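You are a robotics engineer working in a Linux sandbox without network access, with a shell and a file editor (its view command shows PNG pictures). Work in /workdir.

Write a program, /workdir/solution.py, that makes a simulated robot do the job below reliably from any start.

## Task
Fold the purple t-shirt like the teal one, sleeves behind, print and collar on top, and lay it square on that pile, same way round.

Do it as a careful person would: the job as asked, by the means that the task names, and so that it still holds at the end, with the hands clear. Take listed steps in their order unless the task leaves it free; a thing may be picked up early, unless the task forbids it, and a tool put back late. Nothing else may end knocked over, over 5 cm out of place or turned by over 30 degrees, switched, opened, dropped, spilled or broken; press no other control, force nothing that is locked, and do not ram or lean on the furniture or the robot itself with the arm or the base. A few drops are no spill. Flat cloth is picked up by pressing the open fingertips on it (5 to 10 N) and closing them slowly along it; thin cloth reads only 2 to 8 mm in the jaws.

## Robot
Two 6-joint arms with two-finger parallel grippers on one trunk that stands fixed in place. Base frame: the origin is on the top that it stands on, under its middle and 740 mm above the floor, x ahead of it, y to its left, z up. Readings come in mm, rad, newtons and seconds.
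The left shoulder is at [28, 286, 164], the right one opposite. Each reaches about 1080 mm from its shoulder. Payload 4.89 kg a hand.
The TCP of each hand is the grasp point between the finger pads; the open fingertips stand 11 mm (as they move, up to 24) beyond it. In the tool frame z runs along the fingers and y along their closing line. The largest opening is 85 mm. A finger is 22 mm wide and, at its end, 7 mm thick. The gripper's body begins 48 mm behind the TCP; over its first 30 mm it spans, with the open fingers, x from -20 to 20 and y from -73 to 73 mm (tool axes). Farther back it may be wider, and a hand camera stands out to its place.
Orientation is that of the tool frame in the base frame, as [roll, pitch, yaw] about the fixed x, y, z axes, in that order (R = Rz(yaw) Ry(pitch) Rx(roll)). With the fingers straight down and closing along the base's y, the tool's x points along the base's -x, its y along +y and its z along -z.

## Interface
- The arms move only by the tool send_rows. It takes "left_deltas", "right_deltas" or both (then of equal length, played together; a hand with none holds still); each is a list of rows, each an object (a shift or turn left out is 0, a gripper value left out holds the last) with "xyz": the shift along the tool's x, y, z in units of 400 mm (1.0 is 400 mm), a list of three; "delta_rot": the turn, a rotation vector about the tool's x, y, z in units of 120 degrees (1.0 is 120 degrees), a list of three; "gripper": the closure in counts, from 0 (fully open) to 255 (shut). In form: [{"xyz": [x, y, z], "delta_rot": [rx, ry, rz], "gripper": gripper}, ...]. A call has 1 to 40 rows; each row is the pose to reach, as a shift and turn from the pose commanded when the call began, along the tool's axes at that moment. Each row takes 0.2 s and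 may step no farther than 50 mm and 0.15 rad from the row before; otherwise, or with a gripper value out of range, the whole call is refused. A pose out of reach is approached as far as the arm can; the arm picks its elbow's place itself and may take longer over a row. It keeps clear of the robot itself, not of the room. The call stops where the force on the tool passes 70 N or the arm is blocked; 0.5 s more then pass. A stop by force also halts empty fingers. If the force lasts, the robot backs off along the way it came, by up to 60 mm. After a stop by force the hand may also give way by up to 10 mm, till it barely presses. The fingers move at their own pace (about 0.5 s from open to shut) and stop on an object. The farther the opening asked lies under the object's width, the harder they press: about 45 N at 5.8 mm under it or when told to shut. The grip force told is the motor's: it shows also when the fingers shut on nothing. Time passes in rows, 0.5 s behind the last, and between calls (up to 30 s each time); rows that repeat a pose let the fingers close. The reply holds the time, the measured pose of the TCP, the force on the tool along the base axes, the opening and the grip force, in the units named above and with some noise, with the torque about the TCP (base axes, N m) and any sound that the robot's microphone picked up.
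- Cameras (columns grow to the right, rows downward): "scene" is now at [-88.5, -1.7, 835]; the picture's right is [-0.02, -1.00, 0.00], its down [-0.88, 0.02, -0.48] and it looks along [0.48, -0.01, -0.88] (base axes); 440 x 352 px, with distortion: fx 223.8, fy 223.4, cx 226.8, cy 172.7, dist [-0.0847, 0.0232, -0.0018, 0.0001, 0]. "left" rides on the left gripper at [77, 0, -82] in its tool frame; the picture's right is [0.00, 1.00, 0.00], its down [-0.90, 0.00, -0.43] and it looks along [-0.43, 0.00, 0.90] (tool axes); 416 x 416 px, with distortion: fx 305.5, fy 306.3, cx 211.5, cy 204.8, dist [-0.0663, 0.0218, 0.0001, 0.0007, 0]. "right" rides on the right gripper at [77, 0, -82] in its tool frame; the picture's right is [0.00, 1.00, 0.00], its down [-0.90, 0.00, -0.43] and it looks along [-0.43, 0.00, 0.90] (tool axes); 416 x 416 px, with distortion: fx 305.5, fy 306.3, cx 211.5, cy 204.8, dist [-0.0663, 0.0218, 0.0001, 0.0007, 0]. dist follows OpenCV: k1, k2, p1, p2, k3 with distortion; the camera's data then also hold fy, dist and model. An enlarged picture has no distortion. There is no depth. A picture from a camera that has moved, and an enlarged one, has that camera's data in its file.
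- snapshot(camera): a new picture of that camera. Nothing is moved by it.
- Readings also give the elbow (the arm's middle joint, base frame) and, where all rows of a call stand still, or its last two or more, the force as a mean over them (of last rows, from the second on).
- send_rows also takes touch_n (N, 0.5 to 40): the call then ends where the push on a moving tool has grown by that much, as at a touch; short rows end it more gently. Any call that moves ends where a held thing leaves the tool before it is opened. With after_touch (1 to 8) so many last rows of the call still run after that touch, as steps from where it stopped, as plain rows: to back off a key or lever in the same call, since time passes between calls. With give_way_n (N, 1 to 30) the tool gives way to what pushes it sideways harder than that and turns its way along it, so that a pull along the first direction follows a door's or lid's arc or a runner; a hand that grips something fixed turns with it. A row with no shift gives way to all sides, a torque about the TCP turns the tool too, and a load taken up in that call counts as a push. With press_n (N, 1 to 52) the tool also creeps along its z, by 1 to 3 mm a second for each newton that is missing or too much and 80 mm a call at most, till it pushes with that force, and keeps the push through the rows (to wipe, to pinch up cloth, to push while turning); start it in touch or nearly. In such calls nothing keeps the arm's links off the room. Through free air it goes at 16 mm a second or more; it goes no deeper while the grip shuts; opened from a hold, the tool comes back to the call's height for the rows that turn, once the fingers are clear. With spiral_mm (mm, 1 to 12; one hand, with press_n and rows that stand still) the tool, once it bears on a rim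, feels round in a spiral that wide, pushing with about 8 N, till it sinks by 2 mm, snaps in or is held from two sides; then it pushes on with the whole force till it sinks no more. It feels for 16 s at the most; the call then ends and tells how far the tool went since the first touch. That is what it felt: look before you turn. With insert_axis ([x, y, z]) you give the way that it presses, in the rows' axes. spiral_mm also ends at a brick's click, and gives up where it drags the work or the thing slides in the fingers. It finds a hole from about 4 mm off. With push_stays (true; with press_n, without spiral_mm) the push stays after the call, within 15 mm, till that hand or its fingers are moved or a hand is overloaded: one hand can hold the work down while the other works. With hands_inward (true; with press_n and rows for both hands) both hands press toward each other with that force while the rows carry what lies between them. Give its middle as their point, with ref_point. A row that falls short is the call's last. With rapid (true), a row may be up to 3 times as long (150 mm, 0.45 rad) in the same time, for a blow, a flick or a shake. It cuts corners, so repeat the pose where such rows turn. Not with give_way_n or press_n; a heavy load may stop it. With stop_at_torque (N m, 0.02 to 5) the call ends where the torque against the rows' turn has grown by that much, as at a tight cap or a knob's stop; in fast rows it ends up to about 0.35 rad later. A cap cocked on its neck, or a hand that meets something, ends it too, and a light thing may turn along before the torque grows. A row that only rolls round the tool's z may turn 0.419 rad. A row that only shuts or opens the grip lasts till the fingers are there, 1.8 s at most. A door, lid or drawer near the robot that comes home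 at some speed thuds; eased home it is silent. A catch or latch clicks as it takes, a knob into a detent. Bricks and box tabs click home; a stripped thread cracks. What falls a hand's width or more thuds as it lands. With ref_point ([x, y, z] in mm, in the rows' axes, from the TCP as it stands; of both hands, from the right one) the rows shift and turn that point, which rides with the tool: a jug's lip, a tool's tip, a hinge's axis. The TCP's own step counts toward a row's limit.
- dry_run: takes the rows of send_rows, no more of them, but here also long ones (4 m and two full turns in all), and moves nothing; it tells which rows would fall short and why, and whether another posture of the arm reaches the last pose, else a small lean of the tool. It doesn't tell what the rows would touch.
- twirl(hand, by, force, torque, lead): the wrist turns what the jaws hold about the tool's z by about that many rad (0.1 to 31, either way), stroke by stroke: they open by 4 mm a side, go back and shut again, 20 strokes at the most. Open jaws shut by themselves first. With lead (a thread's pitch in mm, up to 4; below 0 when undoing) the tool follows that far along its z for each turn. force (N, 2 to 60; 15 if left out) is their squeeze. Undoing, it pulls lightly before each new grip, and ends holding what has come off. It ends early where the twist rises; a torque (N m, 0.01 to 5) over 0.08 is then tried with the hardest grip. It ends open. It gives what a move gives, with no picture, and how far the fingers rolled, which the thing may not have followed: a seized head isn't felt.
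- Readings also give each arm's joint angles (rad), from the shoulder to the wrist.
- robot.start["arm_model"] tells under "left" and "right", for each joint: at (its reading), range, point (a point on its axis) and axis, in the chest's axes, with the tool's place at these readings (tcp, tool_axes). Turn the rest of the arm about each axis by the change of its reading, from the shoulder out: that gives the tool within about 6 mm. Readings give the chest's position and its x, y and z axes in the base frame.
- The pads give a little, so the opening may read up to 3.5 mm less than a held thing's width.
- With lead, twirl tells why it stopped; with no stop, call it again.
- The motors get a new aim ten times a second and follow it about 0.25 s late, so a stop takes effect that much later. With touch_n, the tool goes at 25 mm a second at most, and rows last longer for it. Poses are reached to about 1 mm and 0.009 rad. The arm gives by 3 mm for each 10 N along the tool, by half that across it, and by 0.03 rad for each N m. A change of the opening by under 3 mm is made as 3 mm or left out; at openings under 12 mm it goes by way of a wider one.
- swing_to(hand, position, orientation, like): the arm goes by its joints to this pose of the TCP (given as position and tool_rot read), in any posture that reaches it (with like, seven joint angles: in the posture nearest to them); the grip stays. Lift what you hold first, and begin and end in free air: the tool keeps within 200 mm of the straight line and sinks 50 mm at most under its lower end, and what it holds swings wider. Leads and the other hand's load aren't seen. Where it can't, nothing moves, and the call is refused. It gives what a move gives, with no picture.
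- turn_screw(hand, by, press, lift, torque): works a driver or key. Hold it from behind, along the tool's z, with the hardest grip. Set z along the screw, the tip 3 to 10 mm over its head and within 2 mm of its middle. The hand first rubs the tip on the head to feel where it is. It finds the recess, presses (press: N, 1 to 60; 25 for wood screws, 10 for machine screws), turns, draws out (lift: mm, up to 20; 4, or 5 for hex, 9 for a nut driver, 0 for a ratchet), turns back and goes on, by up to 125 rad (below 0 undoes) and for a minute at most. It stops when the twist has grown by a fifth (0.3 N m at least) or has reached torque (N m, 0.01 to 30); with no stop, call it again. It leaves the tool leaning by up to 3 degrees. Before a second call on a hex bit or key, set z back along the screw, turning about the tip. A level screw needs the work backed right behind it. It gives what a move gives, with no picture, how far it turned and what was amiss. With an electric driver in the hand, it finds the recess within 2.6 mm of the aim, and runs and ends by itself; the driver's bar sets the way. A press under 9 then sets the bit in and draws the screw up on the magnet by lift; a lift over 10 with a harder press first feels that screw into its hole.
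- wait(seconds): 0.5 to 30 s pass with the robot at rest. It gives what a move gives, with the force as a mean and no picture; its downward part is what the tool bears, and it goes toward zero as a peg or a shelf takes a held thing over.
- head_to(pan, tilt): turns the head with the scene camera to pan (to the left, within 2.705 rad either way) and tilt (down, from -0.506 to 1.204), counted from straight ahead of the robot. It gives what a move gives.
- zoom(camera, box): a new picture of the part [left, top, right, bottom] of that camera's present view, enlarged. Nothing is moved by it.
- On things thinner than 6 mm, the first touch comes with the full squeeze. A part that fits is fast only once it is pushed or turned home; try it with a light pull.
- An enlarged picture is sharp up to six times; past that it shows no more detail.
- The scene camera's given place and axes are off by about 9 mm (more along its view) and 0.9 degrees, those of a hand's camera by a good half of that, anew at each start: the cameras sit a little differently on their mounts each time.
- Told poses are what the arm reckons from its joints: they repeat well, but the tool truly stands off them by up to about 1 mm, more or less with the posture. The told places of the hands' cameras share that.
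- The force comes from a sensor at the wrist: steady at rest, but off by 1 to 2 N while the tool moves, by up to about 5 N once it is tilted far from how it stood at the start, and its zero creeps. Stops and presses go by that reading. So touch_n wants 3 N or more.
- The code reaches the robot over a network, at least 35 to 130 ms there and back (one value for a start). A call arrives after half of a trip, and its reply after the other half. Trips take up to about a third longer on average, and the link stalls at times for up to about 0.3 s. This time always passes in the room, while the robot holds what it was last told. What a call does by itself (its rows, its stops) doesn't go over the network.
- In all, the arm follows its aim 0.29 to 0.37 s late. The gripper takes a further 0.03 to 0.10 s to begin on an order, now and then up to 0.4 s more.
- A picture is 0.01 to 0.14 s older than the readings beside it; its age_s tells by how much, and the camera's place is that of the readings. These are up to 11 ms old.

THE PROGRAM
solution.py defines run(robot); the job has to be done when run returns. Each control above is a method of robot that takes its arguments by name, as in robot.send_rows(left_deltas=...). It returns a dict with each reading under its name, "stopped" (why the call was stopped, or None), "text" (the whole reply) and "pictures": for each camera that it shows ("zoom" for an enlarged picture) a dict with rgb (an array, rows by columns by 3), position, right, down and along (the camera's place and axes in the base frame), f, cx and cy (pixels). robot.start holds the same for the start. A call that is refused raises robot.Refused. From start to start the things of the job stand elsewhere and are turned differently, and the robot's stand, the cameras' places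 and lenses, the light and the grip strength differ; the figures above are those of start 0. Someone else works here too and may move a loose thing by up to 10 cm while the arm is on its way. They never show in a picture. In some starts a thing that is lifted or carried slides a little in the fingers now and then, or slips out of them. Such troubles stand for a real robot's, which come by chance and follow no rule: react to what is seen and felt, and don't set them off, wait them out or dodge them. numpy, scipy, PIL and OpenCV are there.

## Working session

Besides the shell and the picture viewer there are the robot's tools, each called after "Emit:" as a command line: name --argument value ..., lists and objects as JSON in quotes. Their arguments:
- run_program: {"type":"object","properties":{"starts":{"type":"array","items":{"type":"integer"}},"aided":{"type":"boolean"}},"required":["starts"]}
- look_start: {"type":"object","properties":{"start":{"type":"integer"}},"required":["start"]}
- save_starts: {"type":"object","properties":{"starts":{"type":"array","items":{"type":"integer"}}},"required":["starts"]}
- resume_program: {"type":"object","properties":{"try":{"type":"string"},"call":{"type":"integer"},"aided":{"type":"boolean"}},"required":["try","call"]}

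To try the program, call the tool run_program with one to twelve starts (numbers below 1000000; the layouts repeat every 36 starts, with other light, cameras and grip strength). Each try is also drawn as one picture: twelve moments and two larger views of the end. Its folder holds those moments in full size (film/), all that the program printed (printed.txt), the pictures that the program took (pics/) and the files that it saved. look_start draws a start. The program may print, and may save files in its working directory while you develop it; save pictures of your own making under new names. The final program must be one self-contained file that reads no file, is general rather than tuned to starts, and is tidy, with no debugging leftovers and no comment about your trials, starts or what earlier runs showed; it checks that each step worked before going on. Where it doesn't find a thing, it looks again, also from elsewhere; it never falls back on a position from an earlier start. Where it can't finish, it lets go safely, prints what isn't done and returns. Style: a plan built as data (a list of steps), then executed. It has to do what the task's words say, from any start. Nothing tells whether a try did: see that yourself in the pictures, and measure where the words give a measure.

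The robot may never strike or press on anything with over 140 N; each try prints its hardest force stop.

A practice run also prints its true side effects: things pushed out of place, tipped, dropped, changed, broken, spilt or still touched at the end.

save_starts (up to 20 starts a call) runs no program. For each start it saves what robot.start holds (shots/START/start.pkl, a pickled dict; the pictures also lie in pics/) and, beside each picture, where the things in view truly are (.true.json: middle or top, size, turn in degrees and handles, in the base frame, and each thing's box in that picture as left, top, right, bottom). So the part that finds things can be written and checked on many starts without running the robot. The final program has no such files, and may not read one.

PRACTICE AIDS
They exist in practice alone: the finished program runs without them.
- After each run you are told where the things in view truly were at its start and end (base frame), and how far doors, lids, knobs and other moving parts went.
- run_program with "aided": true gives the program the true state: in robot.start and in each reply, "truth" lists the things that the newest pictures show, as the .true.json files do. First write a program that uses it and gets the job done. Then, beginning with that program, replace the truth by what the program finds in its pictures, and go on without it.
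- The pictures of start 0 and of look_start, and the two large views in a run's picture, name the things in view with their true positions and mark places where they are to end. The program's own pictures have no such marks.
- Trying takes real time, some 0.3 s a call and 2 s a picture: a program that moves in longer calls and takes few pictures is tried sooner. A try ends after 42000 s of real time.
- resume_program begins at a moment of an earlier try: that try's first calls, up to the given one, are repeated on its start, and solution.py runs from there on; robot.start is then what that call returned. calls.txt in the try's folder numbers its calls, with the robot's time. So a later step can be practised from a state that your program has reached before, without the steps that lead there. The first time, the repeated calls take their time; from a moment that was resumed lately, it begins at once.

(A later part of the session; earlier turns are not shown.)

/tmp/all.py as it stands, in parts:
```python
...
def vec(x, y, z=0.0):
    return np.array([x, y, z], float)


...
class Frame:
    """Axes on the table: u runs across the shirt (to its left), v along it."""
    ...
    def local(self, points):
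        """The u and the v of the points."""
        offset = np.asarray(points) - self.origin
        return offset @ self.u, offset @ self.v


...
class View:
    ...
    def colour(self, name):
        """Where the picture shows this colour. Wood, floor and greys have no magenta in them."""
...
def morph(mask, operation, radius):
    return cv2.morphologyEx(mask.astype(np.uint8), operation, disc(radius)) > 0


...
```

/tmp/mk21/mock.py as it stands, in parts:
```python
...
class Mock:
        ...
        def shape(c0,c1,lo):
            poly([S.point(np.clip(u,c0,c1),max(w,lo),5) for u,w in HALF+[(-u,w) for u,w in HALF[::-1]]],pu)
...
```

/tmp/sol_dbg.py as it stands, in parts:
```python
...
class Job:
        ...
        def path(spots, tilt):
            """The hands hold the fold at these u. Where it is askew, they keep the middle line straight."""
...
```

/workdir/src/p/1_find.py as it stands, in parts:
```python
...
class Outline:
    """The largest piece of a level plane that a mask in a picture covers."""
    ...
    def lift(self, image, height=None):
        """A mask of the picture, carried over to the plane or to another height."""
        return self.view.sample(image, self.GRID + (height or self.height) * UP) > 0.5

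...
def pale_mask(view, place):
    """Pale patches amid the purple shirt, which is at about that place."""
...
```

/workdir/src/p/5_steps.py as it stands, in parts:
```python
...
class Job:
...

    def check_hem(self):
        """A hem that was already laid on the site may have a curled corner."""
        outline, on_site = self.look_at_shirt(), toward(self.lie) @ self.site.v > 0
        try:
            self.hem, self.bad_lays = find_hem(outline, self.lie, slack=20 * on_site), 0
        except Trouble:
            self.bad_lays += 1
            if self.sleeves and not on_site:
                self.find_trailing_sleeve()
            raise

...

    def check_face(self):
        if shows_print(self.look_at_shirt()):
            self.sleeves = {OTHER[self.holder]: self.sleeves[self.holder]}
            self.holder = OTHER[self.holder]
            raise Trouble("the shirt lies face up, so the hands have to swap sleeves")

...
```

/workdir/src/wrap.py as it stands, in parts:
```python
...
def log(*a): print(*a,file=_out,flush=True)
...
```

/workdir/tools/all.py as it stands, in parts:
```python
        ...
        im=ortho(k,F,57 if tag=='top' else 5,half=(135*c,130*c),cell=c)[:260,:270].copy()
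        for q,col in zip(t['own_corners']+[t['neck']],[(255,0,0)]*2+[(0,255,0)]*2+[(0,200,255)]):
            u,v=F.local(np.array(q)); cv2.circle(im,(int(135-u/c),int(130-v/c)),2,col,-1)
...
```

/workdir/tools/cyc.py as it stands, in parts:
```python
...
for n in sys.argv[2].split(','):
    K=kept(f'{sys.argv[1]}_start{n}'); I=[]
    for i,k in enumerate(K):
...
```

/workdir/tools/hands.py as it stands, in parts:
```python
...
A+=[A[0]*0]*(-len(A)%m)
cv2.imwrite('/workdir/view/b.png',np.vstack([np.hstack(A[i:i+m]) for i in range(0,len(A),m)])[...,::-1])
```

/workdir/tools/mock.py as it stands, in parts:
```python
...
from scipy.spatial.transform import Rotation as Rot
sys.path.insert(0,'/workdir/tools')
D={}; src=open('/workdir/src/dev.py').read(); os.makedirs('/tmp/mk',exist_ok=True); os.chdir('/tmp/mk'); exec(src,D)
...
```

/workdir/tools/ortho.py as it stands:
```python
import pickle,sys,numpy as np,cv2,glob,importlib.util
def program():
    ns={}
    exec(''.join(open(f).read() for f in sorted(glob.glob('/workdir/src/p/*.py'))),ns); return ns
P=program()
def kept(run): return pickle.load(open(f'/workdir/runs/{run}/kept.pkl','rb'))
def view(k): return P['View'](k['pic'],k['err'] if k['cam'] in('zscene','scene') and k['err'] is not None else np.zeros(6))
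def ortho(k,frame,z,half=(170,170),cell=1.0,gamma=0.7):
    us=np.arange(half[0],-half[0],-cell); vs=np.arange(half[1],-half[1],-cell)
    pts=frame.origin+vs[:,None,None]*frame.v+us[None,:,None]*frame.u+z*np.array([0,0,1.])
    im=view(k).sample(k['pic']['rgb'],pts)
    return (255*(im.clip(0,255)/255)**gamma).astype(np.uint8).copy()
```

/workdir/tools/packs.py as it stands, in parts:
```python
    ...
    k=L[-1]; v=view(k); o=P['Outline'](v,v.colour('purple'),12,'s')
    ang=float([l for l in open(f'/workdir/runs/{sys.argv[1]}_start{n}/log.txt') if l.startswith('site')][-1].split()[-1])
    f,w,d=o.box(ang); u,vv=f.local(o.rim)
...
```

```bash
cd /workdir; grep -H "TAUT" runs/031_*/log.txt | sed 's/runs.031_//; s/.log.txt//'; echo; grep -v "dry:" runs/031_start90/log.txt | tail -42 | cut -c1-420
```

```text
start101:TAUT 314 328 [0.1, -1.3, -0.3] [-0.1, 0.6, -0.1]
start104:TAUT 331 414 [-0.8, -1.0, -0.4] [0.3, 1.1, 0.3]
start104:TAUT 325 391 [0.1, -1.2, -0.2] [0.2, 1.0, 0.0]
start104:TAUT 291 297 [-0.1, -1.2, -0.3] [-0.1, 1.2, -0.2]
start84:TAUT 360 379 [0.3, -0.2, -0.6] [0.7, 0.7, -0.5]
start85:TAUT 360 400 [-0.9, -1.0, 0.1] [0.1, 0.6, 0.2]
start85:TAUT 357 446 [-1.0, -1.4, -0.4] [0.6, 1.4, -1.0]
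start86:TAUT 358 438 [-0.5, -0.9, 0.5] [-0.4, 1.3, 0.0]
start87:TAUT 333 340 [0.2, -1.1, -0.5] [0.2, 1.1, -0.7]
start88:TAUT 355 440 [-0.4, -1.3, -0.5] [-0.3, 0.3, 0.1]
start88:TAUT 351 389 [0.5, -1.1, 0.6] [0.9, 2.6, -0.2]
start89:TAUT 358 400 [-0.2, -0.8, 0.3] [0.1, 1.9, 0.3]
start89:TAUT 352 392 [-0.6, -0.4, -0.4] [-0.2, 1.1, 0.5]
start90:TAUT 347 352 [-0.3, -0.6, -1.1] [-0.4, 0.5, -0.2]
start91:TAUT 358 452 [-0.4, -1.4, -0.1] [-0.5, 1.9, -1.4]
start91:TAUT 362 400 [-0.7, -1.0, -0.3] [-0.4, 1.2, -0.6]
start92:TAUT 361 443 [0.1, -1.0, -0.2] [-0.4, 1.2, 0.3]
start92:TAUT 360 423 [0.2, -0.9, -0.5] [0.2, 1.3, 0.3]
start93:TAUT 360 395 [-0.1, -0.2, -0.3] [-0.1, 0.8, -0.7]
start93:TAUT 321 449 [0.2, -1.8, -0.2] [-0.4, 1.8, -0.9]

WAYS [('r', None, [-0.7, -0.7], [0.0, 0.0], np.float64(-0.8))]
lift_shirt send_rows 14  t 270.9 real 3817  r[371, -59, 617] w2.9
take_sleeves send_rows 22  t 276.0 real 3863  l[375, 160, 313] w85.2 r[371, -59, 620] w2.9
take_sleeves send_rows 5  t 277.8 real 3879  l[471, 136, 312] w85.2 r[371, -60, 620] w2.9
take_sleeves send_rows 5  t 279.6 real 3895  l[545, 72, 312] w85.2 r[370, -60, 620] w2.9
take_sleeves send_rows 8  t 282.1 real 3916  l[425, 30, 156] w76.3
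take_sleeves send_rows 3  t 283.4 real 3931  l[416, -68, 150] w76.3
take_sleeves send_rows 1  t 285.9 real 3967  l[417, -68, 150] w1.7
lay_out send_rows 15  t 289.6 real 4029  l[174, 304, 380] w0.0 r[175, -163, 379] w2.9
!! lay_out Trouble('the cloth slipped out of the left hand')
lay_out send_rows 7  t 291.7 real 4058  r[335, 125, 379] w2.9
lay_out send_rows 6  t 293.5 real 4095  r[334, 125, 100] w2.9
lay_out send_rows 4  t 295.3 real 4122  r[334, 125, 190] w39.6
lift_shirt send_rows 10  t 298.0 real 4164  l[559, 170, 379] w0.0 r[559, -170, 379] w39.6
lift_shirt send_rows 9  t 300.9 real 4209  l[479, 496, 300] w85.2 r[620, 119, 370] w85.2
lift_shirt send_rows 3  t 301.9 real 4229  l[479, 496, 300] w85.2 r[619, 148, 369] w85.2
   MISS [('left', [480.0, 495.0, 300.0]), ('right', [620.0, 200.0, 370.0])] clock: 301.9 | left_position: [479.2, 495.7, 299.9] | left_tool_rot: [3.14, -0.003, -3.14] | left_contact_force: [0.2, 0.0, -1.1] | left_torque: [-0.02, 0.02, 0.01] | left_width: 85.2 | left_finger_force: 0.0 | left_joint angles: [-0.497, -0.201, 0.0, 1.869, 1.667, 1.573, -0.496] | left_elbow: [-10.9, 373.0, 579.9] | right_position: [618.9, 1
lift_shirt send_rows 3  t 302.7 real 4249  l[479, 495, 300] w85.2 r[618, 151, 368] w85.2
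   MISS [('left', [480.0, 495.0, 300.0]), ('right', [620.0, 200.0, 370.0])] clock: 302.7 | left_position: [479.3, 495.4, 299.8] | left_tool_rot: [3.141, -0.003, -3.14] | left_contact_force: [0.2, 0.1, -1.2] | left_torque: [-0.02, 0.01, 0.0] | left_width: 85.2 | left_finger_force: 0.1 | left_joint angles: [-0.497, -0.201, 0.0, 1.869, 1.667, 1.573, -0.494] | left_elbow: [-10.9, 373.0, 579.9] | right_position: [618.1, 1
lift_shirt send_rows 3  t 303.8 real 4267  l[479, 496, 300] w85.2 r[617, 153, 368] w85.2
   MISS [('left', [480.0, 495.0, 300.0]), ('right', [620.0, 200.0, 370.0])] clock: 303.8 | left_position: [479.2, 495.5, 299.8] | left_tool_rot: [3.141, -0.003, -3.14] | left_contact_force: [-0.1, -0.2, -1.6] | left_torque: [0.01, -0.02, 0.0] | left_width: 85.2 | left_finger_force: 0.2 | left_joint angles: [-0.497, -0.201, 0.0, 1.871, 1.667, 1.573, -0.494] | left_elbow: [-10.9, 373.0, 579.9] | right_position: [617.1,
lift_shirt send_rows 2  t 304.7 real 4283  l[479, 495, 300] w85.2 r[617, 155, 367] w85.2
   MISS [('left', [480.0, 495.0, 300.0]), ('right', [620.0, 200.0, 370.0])] clock: 304.7 | left_position: [479.3, 495.4, 299.8] | left_tool_rot: [3.141, -0.003, -3.14] | left_contact_force: [0.0, 0.0, -1.3] | left_torque: [-0.03, -0.02, 0.0] | left_width: 85.2 | left_finger_force: 0.1 | left_joint angles: [-0.497, -0.201, 0.0, 1.869, 1.667, 1.573, -0.494] | left_elbow: [-10.9, 373.0, 579.9] | right_position: [617.1, 
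!! lift_shirt Trouble('a move fell short (out of reach)')
lift_shirt send_rows 9  t 308.1 real 4330  l[560, 172, 379] w85.2 r[561, -168, 380] w85.2
lift_shirt send_rows 9  t 310.8 real 4368  l[479, 498, 300] w85.2 r[645, 120, 370] w85.2
   MISS [('left', [480.0, 495.0, 300.0]), ('right', [653.0, 146.0, 370.0])] clock: 310.8 | left_position: [478.9, 497.8, 300.3] | left_tool_rot: [3.14, -0.005, 3.141] | left_contact_force: [-0.3, -0.2, -0.7] | left_torque: [0.0, -0.07, 0.0] | left_width: 85.2 | left_finger_force: 0.1 | left_joint angles: [-0.501, -0.201, 0.0, 1.868, 1.665, 1.574, -0.501] | left_elbow: [-11.1, 373.1, 581.0] | right_position: [644.7, 1
lift_shirt send_rows 1  t 312.5 real 4388  l[480, 493, 300] w85.2 r[645, 121, 370] w85.2
   MISS [('left', [480.0, 495.0, 300.0]), ('right', [653.0, 146.0, 370.0])] clock: 312.5 | left_position: [480.2, 492.7, 299.5] | left_tool_rot: [-3.14, 0.003, -3.142] | left_contact_force: [0.2, -0.4, -0.5] | left_torque: [0.05, 0.02, 0.01] | left_width: 85.2 | left_finger_force: 0.1 | left_joint angles: [-0.494, -0.204, 0.0, 1.874, 1.672, 1.567, -0.494] | left_elbow: [-13.1, 373.1, 580.0] | right_position: [644.6, 
!! lift_shirt Trouble('a move fell short (out of reach)')
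lift_shirt send_rows 9  t 315.9 real 4433  l[561, 169, 380] w85.2 r[560, -171, 381] w85.2
lift_shirt send_rows 9  t 319.6 real 4483  l[480, 493, 300] w85.2 r[639, 125, 370] w85.2
   MISS [('left', [480.0, 495.0, 300.0]), ('right', [648.0, 155.0, 370.0])] clock: 319.6 | left_position: [479.9, 493.1, 299.6] | left_tool_rot: [3.14, -0.001, 3.136] | left_contact_force: [0.3, -0.9, -0.9] | left_torque: [0.12, 0.03, 0.0] | left_width: 85.2 | left_finger_force: 0.1 | left_joint angles: [-0.492, -0.202, 0.0, 1.871, 1.669, 1.573, -0.496] | left_elbow: [-12.0, 374.0, 580.0] | right_position: [639.4, 12
!! lift_shirt Trouble('a move fell short (out of reach)')
lift_shirt send_rows 9  t 323.1 real 4526  l[560, 170, 380] w85.2 r[559, -170, 380] w85.2
lift_shirt send_rows 9  t 326.9 real 4579  l[480, 493, 300] w85.2 r[640, 124, 370] w85.2
   MISS [('left', [480.0, 495.0, 300.0]), ('right', [650.0, 154.0, 370.0])] clock: 326.9 | left_position: [479.9, 493.3, 300.3] | left_tool_rot: [3.14, 0.005, 3.138] | left_contact_force: [-0.7, 0.6, -1.2] | left_torque: [-0.1, -0.11, -0.01] | left_width: 85.2 | left_finger_force: 0.0 | left_joint angles: [-0.492, -0.206, 0.0, 1.874, 1.674, 1.571, -0.497] | left_elbow: [-13.0, 373.0, 580.0] | right_position: [640.4, 
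!! lift_shirt Trouble('a move fell short (out of reach)')
lift_shirt send_rows 9  t 330.6 real 4656  l[560, 168, 380] w85.2 r[560, -171, 381] w85.2
lift_shirt send_rows 9  t 333.3 real 4710  l[480, 493, 300] w85.2 r[636, 126, 370] w85.2
   MISS [('left', [480.0, 495.0, 300.0]), ('right', [645.0, 156.0, 370.0])] clock: 333.3 | left_position: [480.1, 493.0, 299.6] | left_tool_rot: [3.142, 0.007, -3.138] | left_contact_force: [0.0, -0.2, -1.0] | left_torque: [0.03, -0.02, 0.01] | left_width: 85.2 | left_finger_force: 0.1 | left_joint angles: [-0.494, -0.206, 0.0, 1.876, 1.676, 1.567, -0.49] | left_elbow: [-13.1, 373.0, 579.8] | right_position: [636.4, 
!! lift_shirt Trouble('a move fell short (out of reach)')
```

View /workdir/runs/031_start90/film.png

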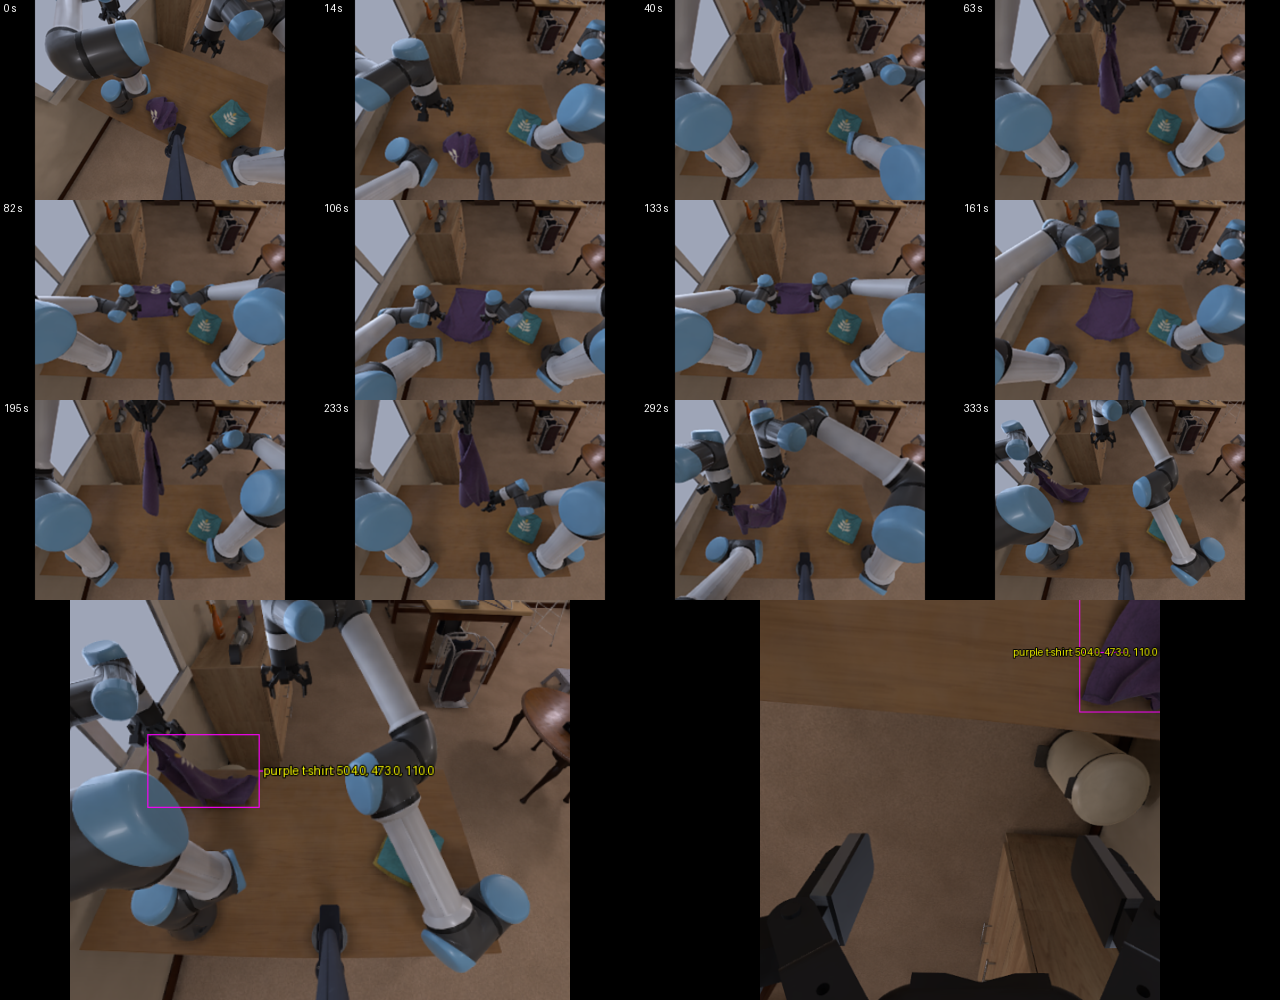

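```bash
cd /workdir; cat > tools/lays.py <<'EOF'
import sys; sys.path.insert(0,'/workdir/tools')
from ortho import *
# lays.py RUN starts skip: the lying shirt at each check, with true hem corners (red), shoulder ends (green), neck (blue)
skip=int(sys.argv[3]) if len(sys.argv)>3 else 0; m=int(sys.argv[4]) if len(sys.argv)>4 else 7; c=float(sys.argv[5]) if len(sys.argv)>5 else 3.1
rows=[]; F=P['Frame'](P['vec'](300,-30 ),0.0)
for n in sys.argv[2].split(','):
    K=kept(f'{sys.argv[1]}_start{n}'); A=[]; log=open(f'/workdir/runs/{sys.argv[1]}_start{n}/log.txt').read().split('\n')
    taut=[float(log[i-1].split(' t ')[1].split()[0]) for i,l in enumerate(log) if l.startswith('TAUT')]
    L=[(a,b) for a,b in zip(K,K[1:]) if a['tag']==b['tag'] and a['tag'] in('check_hem','check_face') and a['pic']['f']<430 and b['pic']['f']>a['pic']['f']]
    for a,b in L[skip:]:
        im=ortho(a,F,5,(340,290),c); im2=ortho(b,F,5,(340,290),c); k=cv2.erode((im2.sum(-1)>0).astype(np.uint8),np.ones((3,3)))>0; im[k]=im2[k]
        t=b['truth']
        for q,col in zip(t['own_corners']+[t['neck']],[(255,0,0)]*2+[(0,255,0)]*2+[(0,180,255)]):
            u,w=F.local(np.array(q)); cv2.circle(im,(int((340-u)/c),int((290-w)/c)),2,col,-1)
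        cv2.putText(im,f"{n} {b['tag'][6:]} {b['t']:.0f}"+(' TABLE' if b['tag']=='check_hem' and any(0<b['t']-x<25 for x in taut) else ''),(3,12),0,0.42,(255,255,0),1); A.append(im)
    A+=[A[0]*0]*(-len(A)%m); rows+=[np.hstack(A[i:i+m]) for i in range(0,len(A),m)]
cv2.imwrite('/workdir/view/b.png',np.vstack(rows)[...,::-1])
EOF
python3 tools/lays.py 031 84,85,86,88,89,91,92 2
```

```text
(no output)
```

View /workdir/view/b.png

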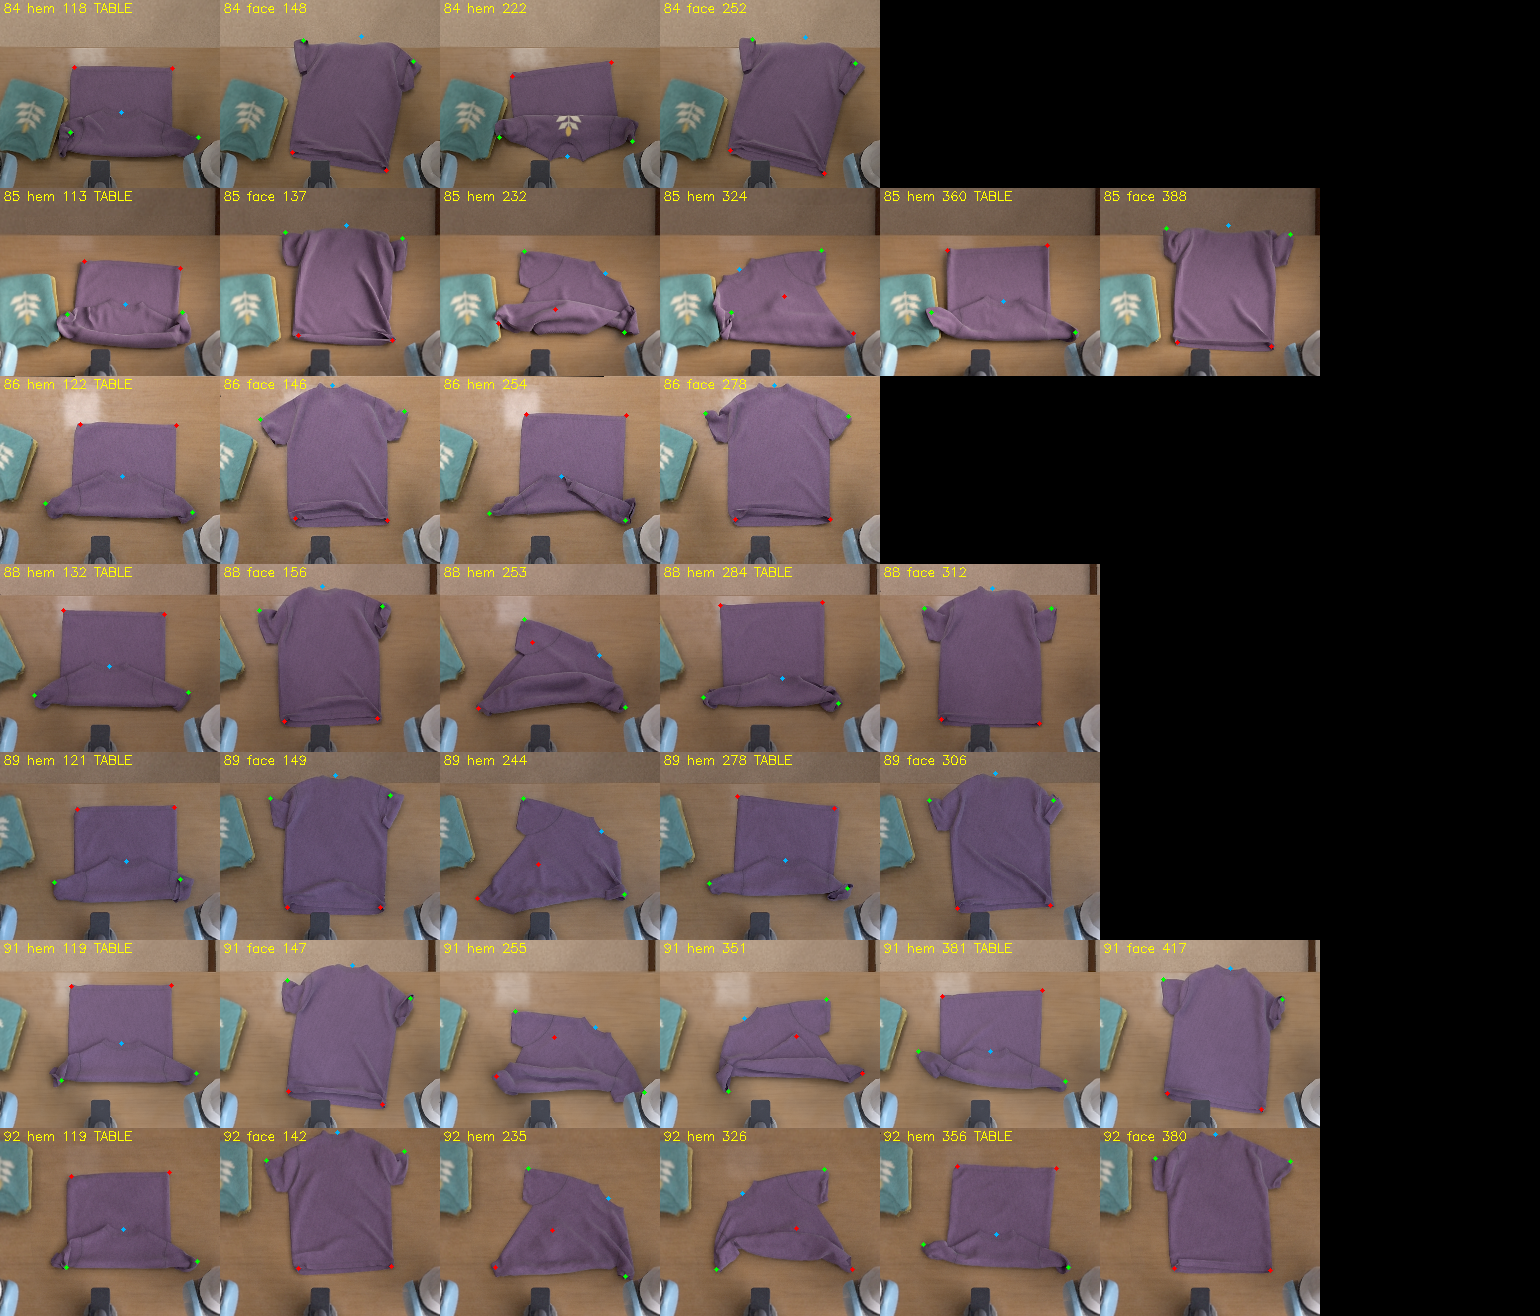

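```bash
cd /workdir; python3 tools/lays.py 031 87,90,93,101,104 0 8 3.5; for n in 85 91 92; do echo == $n; grep -n -A12 "!! check_hem" runs/031_start$n/log.txt | head -14 | cut -c1-260; done
```

```text
== 85
85:!! check_hem Trouble('the hem does not lie flat')
86-lift_shirt send_rows 10  t 234.9 real 3513  l[227, -32, 370] w84.8 r[480, -495, 300] w85.1
87-lift_shirt send_rows 4  t 236.5 real 3515  l[227, -132, 369] w84.8 r[480, -495, 300] w85.1
88-lift_shirt send_rows 9  t 239.2 real 3517  l[354, 57, 68] w44.8
89-lift_shirt send_rows 3  t 241.6 real 3526  l[354, 56, 26] w44.8
90-lift_shirt send_rows 6 P t 244.8 real 3578  l[354, 56, 26] w3.6
91-WAYS [('l', None, [-1.0, 0.1], [0.0, 0.0], np.float64(-0.6))]
92-lift_shirt send_rows 13  t 248.1 real 3632  l[338, 56, 617] w3.6
93-take_sleeves send_rows 22  t 253.2 real 3694  l[339, 60, 620] w3.6 r[344, -160, 312] w85.1
94-take_sleeves send_rows 5  t 255.0 real 3714  l[339, 60, 620] w3.6 r[439, -135, 312] w85.1
95-take_sleeves send_rows 5  t 256.8 real 3739  l[339, 60, 620] w3.6 r[515, -71, 313] w85.1
96-take_sleeves send_rows 30  t 263.6 real 3843  l[339, 60, 620] w3.6 r[344, -159, 313] w85.1
97-take_sleeves send_rows 5  t 265.3 real 3872  l[339, 60, 620] w3.6 r[440, -134, 312] w85.1
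--
== 91
93:!! check_hem Trouble('the hem does not lie flat')
94-lift_shirt send_rows 10  t 258.9 real 4004  l[203, -28, 370] w85.3 r[483, -495, 300] w85.3
95-lift_shirt send_rows 4  t 260.6 real 4006  l[202, -128, 370] w85.3 r[483, -495, 300] w85.3
96-lift_shirt send_rows 9  t 263.4 real 4009  l[329, 83, 70] w45.4
97-lift_shirt send_rows 3  t 265.8 real 4019  l[329, 82, 27] w45.4
98-lift_shirt send_rows 6 P t 270.0 real 4092  l[330, 82, 26] w2.9
99-WAYS [('l', None, [-1.0, 0.0], [0.0, 0.0], np.float64(-0.5))]
100-lift_shirt send_rows 13  t 273.3 real 4149  l[373, 63, 617] w2.9
101-take_sleeves send_rows 22  t 278.5 real 4230  l[370, 59, 620] w2.9 r[378, -160, 313] w85.3
102-take_sleeves send_rows 5  t 280.4 real 4260  l[370, 60, 620] w2.9 r[473, -135, 313] w85.3
103-take_sleeves send_rows 5  t 282.2 real 4297  l[370, 60, 620] w2.9 r[547, -71, 314] w85.3
104-take_sleeves send_rows 30  t 289.1 real 4410  l[370, 59, 620] w2.9 r[378, -160, 313] w85.3
105-take_sleeves send_rows 5  t 291.0 real 4442  l[370, 59, 620] w2.9 r[472, -135, 313] w85.3
--
== 92
87:!! check_hem Trouble('the hem does not lie flat')
88-   dry: right hand would fall short: row 16 (row 16: the arm would meet the robot's body; short by 6.0 mm and 0.052 rad; another posture of the arm reaches the last pose)
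89-   dry: right hand would fall short: row 18 (row 18: the arm would meet the robot's body; short by 6.0 mm and 0.052 rad; another posture of the arm reaches the last pose)
90-lift_shirt send_rows 9  t 238.3 real 3569  l[250, -30, 369] w85.1 r[478, -494, 299] w85.1
91-lift_shirt send_rows 4  t 240.0 real 3571  l[251, -131, 369] w85.1 r[478, -494, 299] w85.1
92-lift_shirt send_rows 9  t 242.8 real 3574  l[427, 42, 69] w45.3
93-lift_shirt send_rows 3  t 245.2 real 3581  l[426, 42, 27] w45.3
94-lift_shirt send_rows 6 P t 248.3 real 3624  l[427, 41, 26] w3.7
95-WAYS [('l', None, [-1.0, 0.1], [0.0, 0.0], np.float64(-0.6))]
96-lift_shirt send_rows 13  t 251.6 real 3674  l[372, 57, 618] w3.7
97-take_sleeves send_rows 22  t 256.8 real 3719  l[370, 60, 620] w3.7 r[375, -159, 313] w85.1
98-take_sleeves send_rows 5  t 258.6 real 3734  l[371, 60, 620] w3.7 r[470, -134, 313] w85.1
99-take_sleeves send_rows 5  t 260.4 real 3750  l[371, 60, 620] w3.7 r[545, -70, 312] w85.1
--
```

View /workdir/view/b.png

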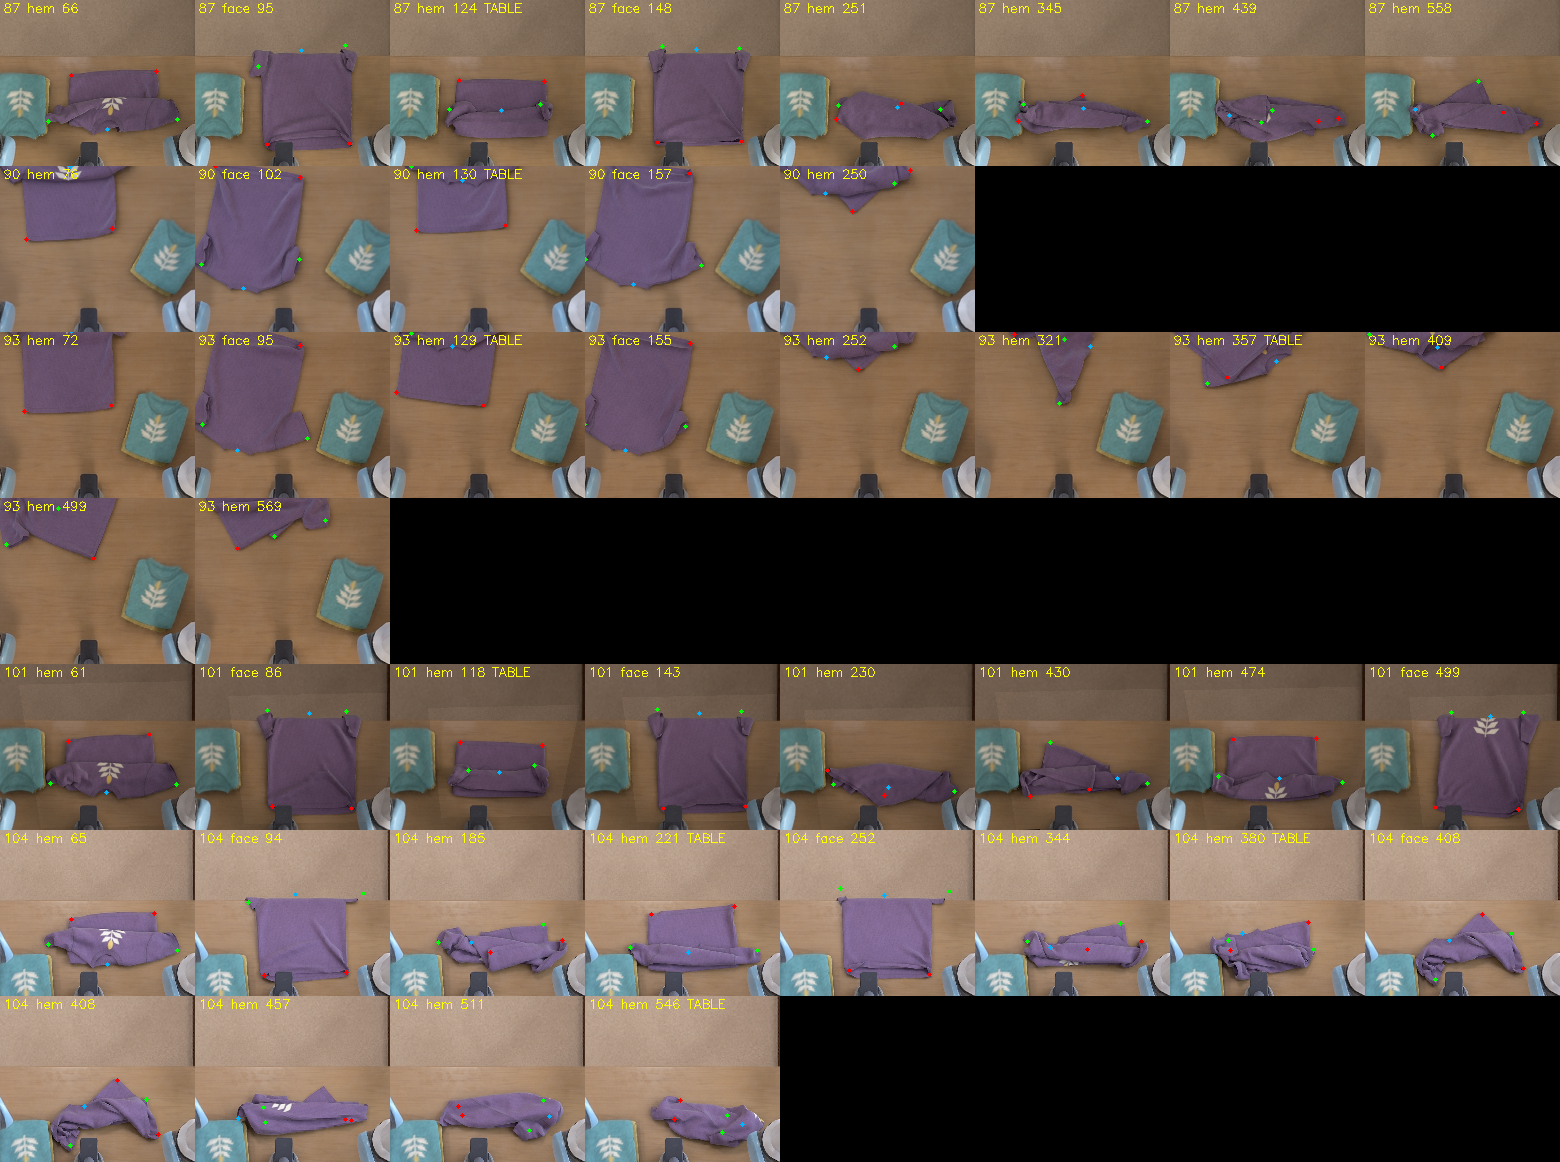

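```bash
cd /workdir; python3 tools/fin.py 031; python3 tools/packs.py 031 84,85,86,88,89,91,92,101 4; grep -h COLLAR runs/031_*/log.txt
```

```text
84 u -89.0 81.0 v -105.0 neck [  3. 124.] top 80.0 hem [[48, 60], [-75, 42]]
85 u -81.0 85.0 v -106.0 neck [ -3. 115.] top 84.0 hem [[51, 64], [-33, 43]]
86 u -92.0 105.0 v -110.0 neck [  8. 121.] top 81.0 hem [[68, 56], [-43, 54]]
88 u -113.0 85.0 v -102.0 neck [ -7. 106.] top 85.0 hem [[60, 62], [-64, 72]]
89 u -86.0 83.0 v -113.0 neck [  3. 125.] top 81.0 hem [[56, 42], [-30, 51]]
91 u -83.0 82.0 v -106.0 neck [ 5. 96.] top 82.0 hem [[37, 71], [-39, 70]]
92 u -88.0 92.0 v -108.0 neck [ 12. 116.] top 80.0 hem [[58, 62], [-52, 37]]
101 u -111.0 79.0 v -115.0 neck [ 26. 102.] top 94.0 hem [[-97, 65], [57, 45]]
COLLAR 316 [ -5. 321.] edge 398.0
COLLAR 363 [  0. 376.] edge 450.0
COLLAR 340 [-10. 347.] edge 448.0
COLLAR 397 [  4. 400.] edge 498.0
COLLAR 384 [ -1. 381.] edge 500.0
COLLAR 403 [  2. 397.] edge 498.0Traceback (most recent call last):
  File "/workdir/tools/fin.py", line 17, in <module>
    pts=o.GRID[v.sample(P['print_mask'](v,o.middle),o.GRID+np.array([0,0,75.]))>0.5]; pu,pv=f.local(pts); top=pv>np.percentile(pv,80)
                                                                                                                 ~~~~~~~~~~~~~^^^^^^^
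    return _quantile_unchecked(
        a, q, axis, out, overwrite_input, method, keepdims, weights)
    return _ureduce(a,
                    func=_quantile_ureduce_func,
    ...<5 lines>...
                    overwrite_input=overwrite_input,
                    method=method)
    r = func(a, **kwargs)
    result = _quantile(arr,
                       quantiles=q,
    ...<2 lines>...
                       out=out,
                       weights=wgt)
    slices_having_nans = np.isnan(arr[-1, ...])
                                  ~~~^^^^^^^^^
IndexError: index -1 is out of bounds for axis 0 with size 0
```

View /workdir/view/b.png

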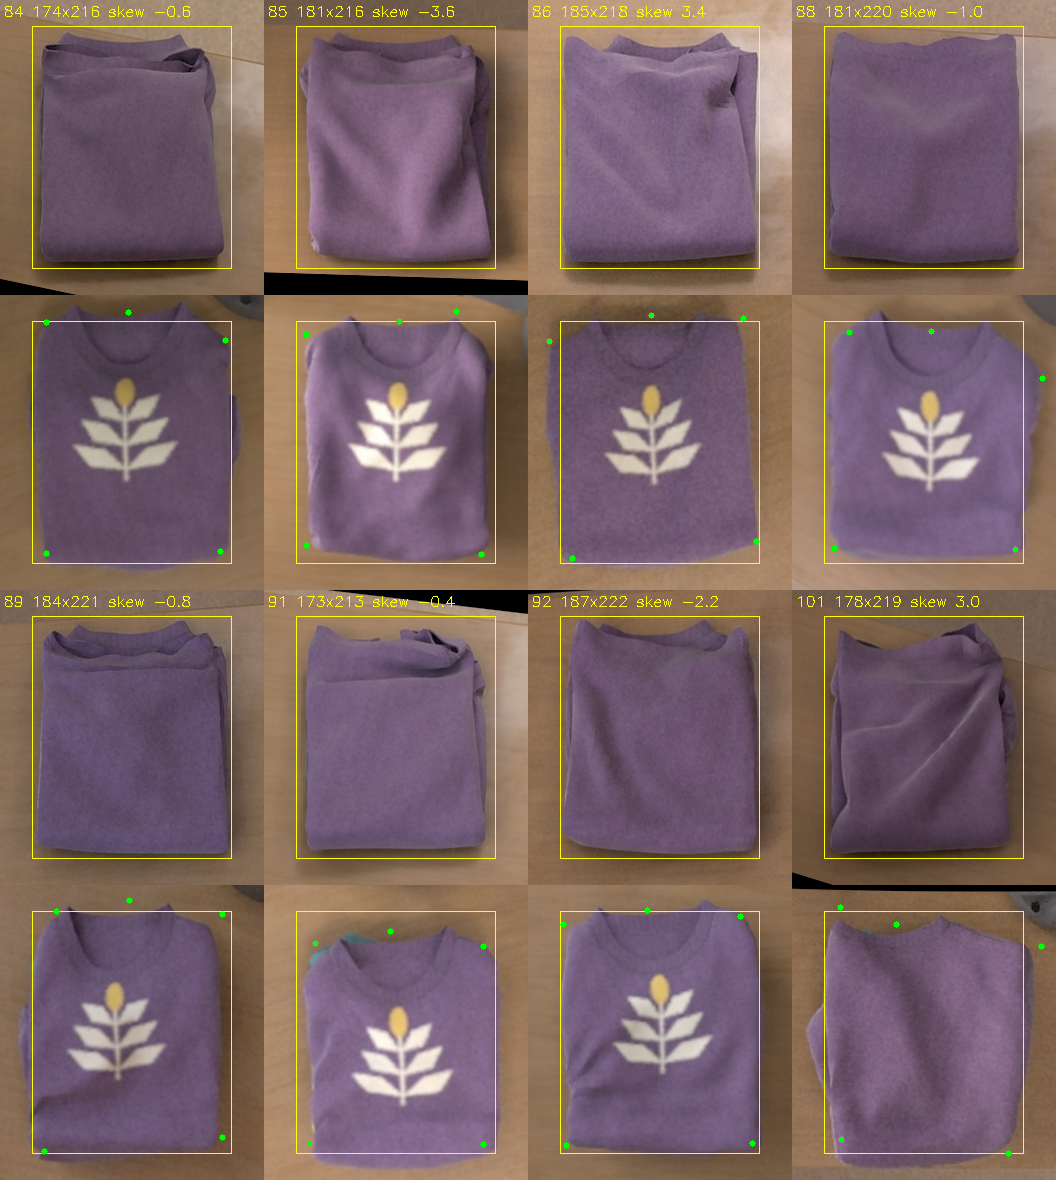

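```bash
cd /workdir; python3 - <<'EOF'
import sys,os; sys.path.insert(0,'tools')
from ortho import *
globals().update({k:v for k,v in P.items() if not k.startswith('__')})
from PIL import Image
rows=[]
for d in sorted(glob.glob('runs/0[23]*_start*')):
    name=d.split('/')[-1]
    if not os.path.exists(d+'/kept.pkl') or name<'024': continue
    K=kept(name)
    for a,b in zip(K,K[1:]):
        if a['tag']==b['tag']=='check_face' and b['pic']['f']>a['pic']['f']:
            v=view(b); o=Outline(v,v.colour('purple'),5,'s'); pm=o.lift(pale_mask(v,o.middle))
            r=[(pm&morph(o.mask,cv2.MORPH_ERODE,8)).sum()*2.25,(pm&morph(morph(o.mask,cv2.MORPH_CLOSE,20),cv2.MORPH_ERODE,8)).sum()*2.25,pm.sum()*2.25]
            if max(r)>30: print(name,b['t'],np.round(r))
            if name=='031_start101' and b['t']>490:
                im=ortho(b,Frame(vec(350,-80),0),5,(150,100),0.75); m=cv2.resize((np.dstack([o.mask,pm,pm])*255).astype(np.uint8)[::-1,::-1][int((780-450)/1.5):int((780-250)/1.5),int((620-70)/1.5):int((620+230)/1.5)],im.shape[1::-1]); rows=[im,m]
for f in sorted(glob.glob('runs/031_start90/film/*'))[-2:]:
    im=np.array(Image.open(f).convert('RGB')); h,w=im.shape[:2]; rows.append(cv2.resize(im[int(.15*h):int(.6*h),:int(.54*w)],rows[0].shape[1::-1],interpolation=cv2.INTER_CUBIC))
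cv2.imwrite('view/b.png',np.vstack([np.hstack(rows[:2]),np.hstack(rows[2:])])[...,::-1])
EOF
```

```text
026_start17 85.2 [ 0.  0. 63.]
026_start28 87.6 [ 0.  0. 56.]
026_start8 84.3 [   0.    2. 1742.]
027_start37 84.7 [ 0.  0. 52.]
027_start41 130.6 [ 0.  0. 40.]
028_start56 88.5 [  0.   0. 119.]
028_start66 88.2 [ 0.  0. 38.]
028_start79 82.1 [ 0.  0. 47.]
029_start108 85.5 [ 0.  0. 52.]
029_start108 433.2 [3647. 3647. 3672.]
029_start108 568.5 [ 0.  0. 54.]
029_start110 87.9 [ 0.  0. 54.]
029_start112 369.6 [3760. 3760. 3760.]
029_start112 456.3 [ 0.  0. 92.]
029_start120 84.2 [ 0.  0. 63.]
029_start120 113.5 [ 0.  0. 47.]
029_start121 90.3 [ 0.  0. 38.]
029_start123 111.0 [ 0.  0. 50.]
029_start123 138.0 [ 0.  0. 56.]
029_start123 578.1 [ 0.  0. 36.]
031_start101 499.1 [   0.  900. 1015.]
031_start84 89.3 [ 0.  0. 38.]
031_start84 147.8 [ 0.  0. 38.]
031_start84 251.9 [ 0.  0. 45.]
031_start86 277.5 [  0.   0. 101.]
031_start87 147.7 [ 0.  0. 34.]
031_start88 155.8 [ 0.  0. 32.]
031_start88 312.0 [ 0.  0. 76.]
031_start91 147.2 [ 0.  0. 74.]
```

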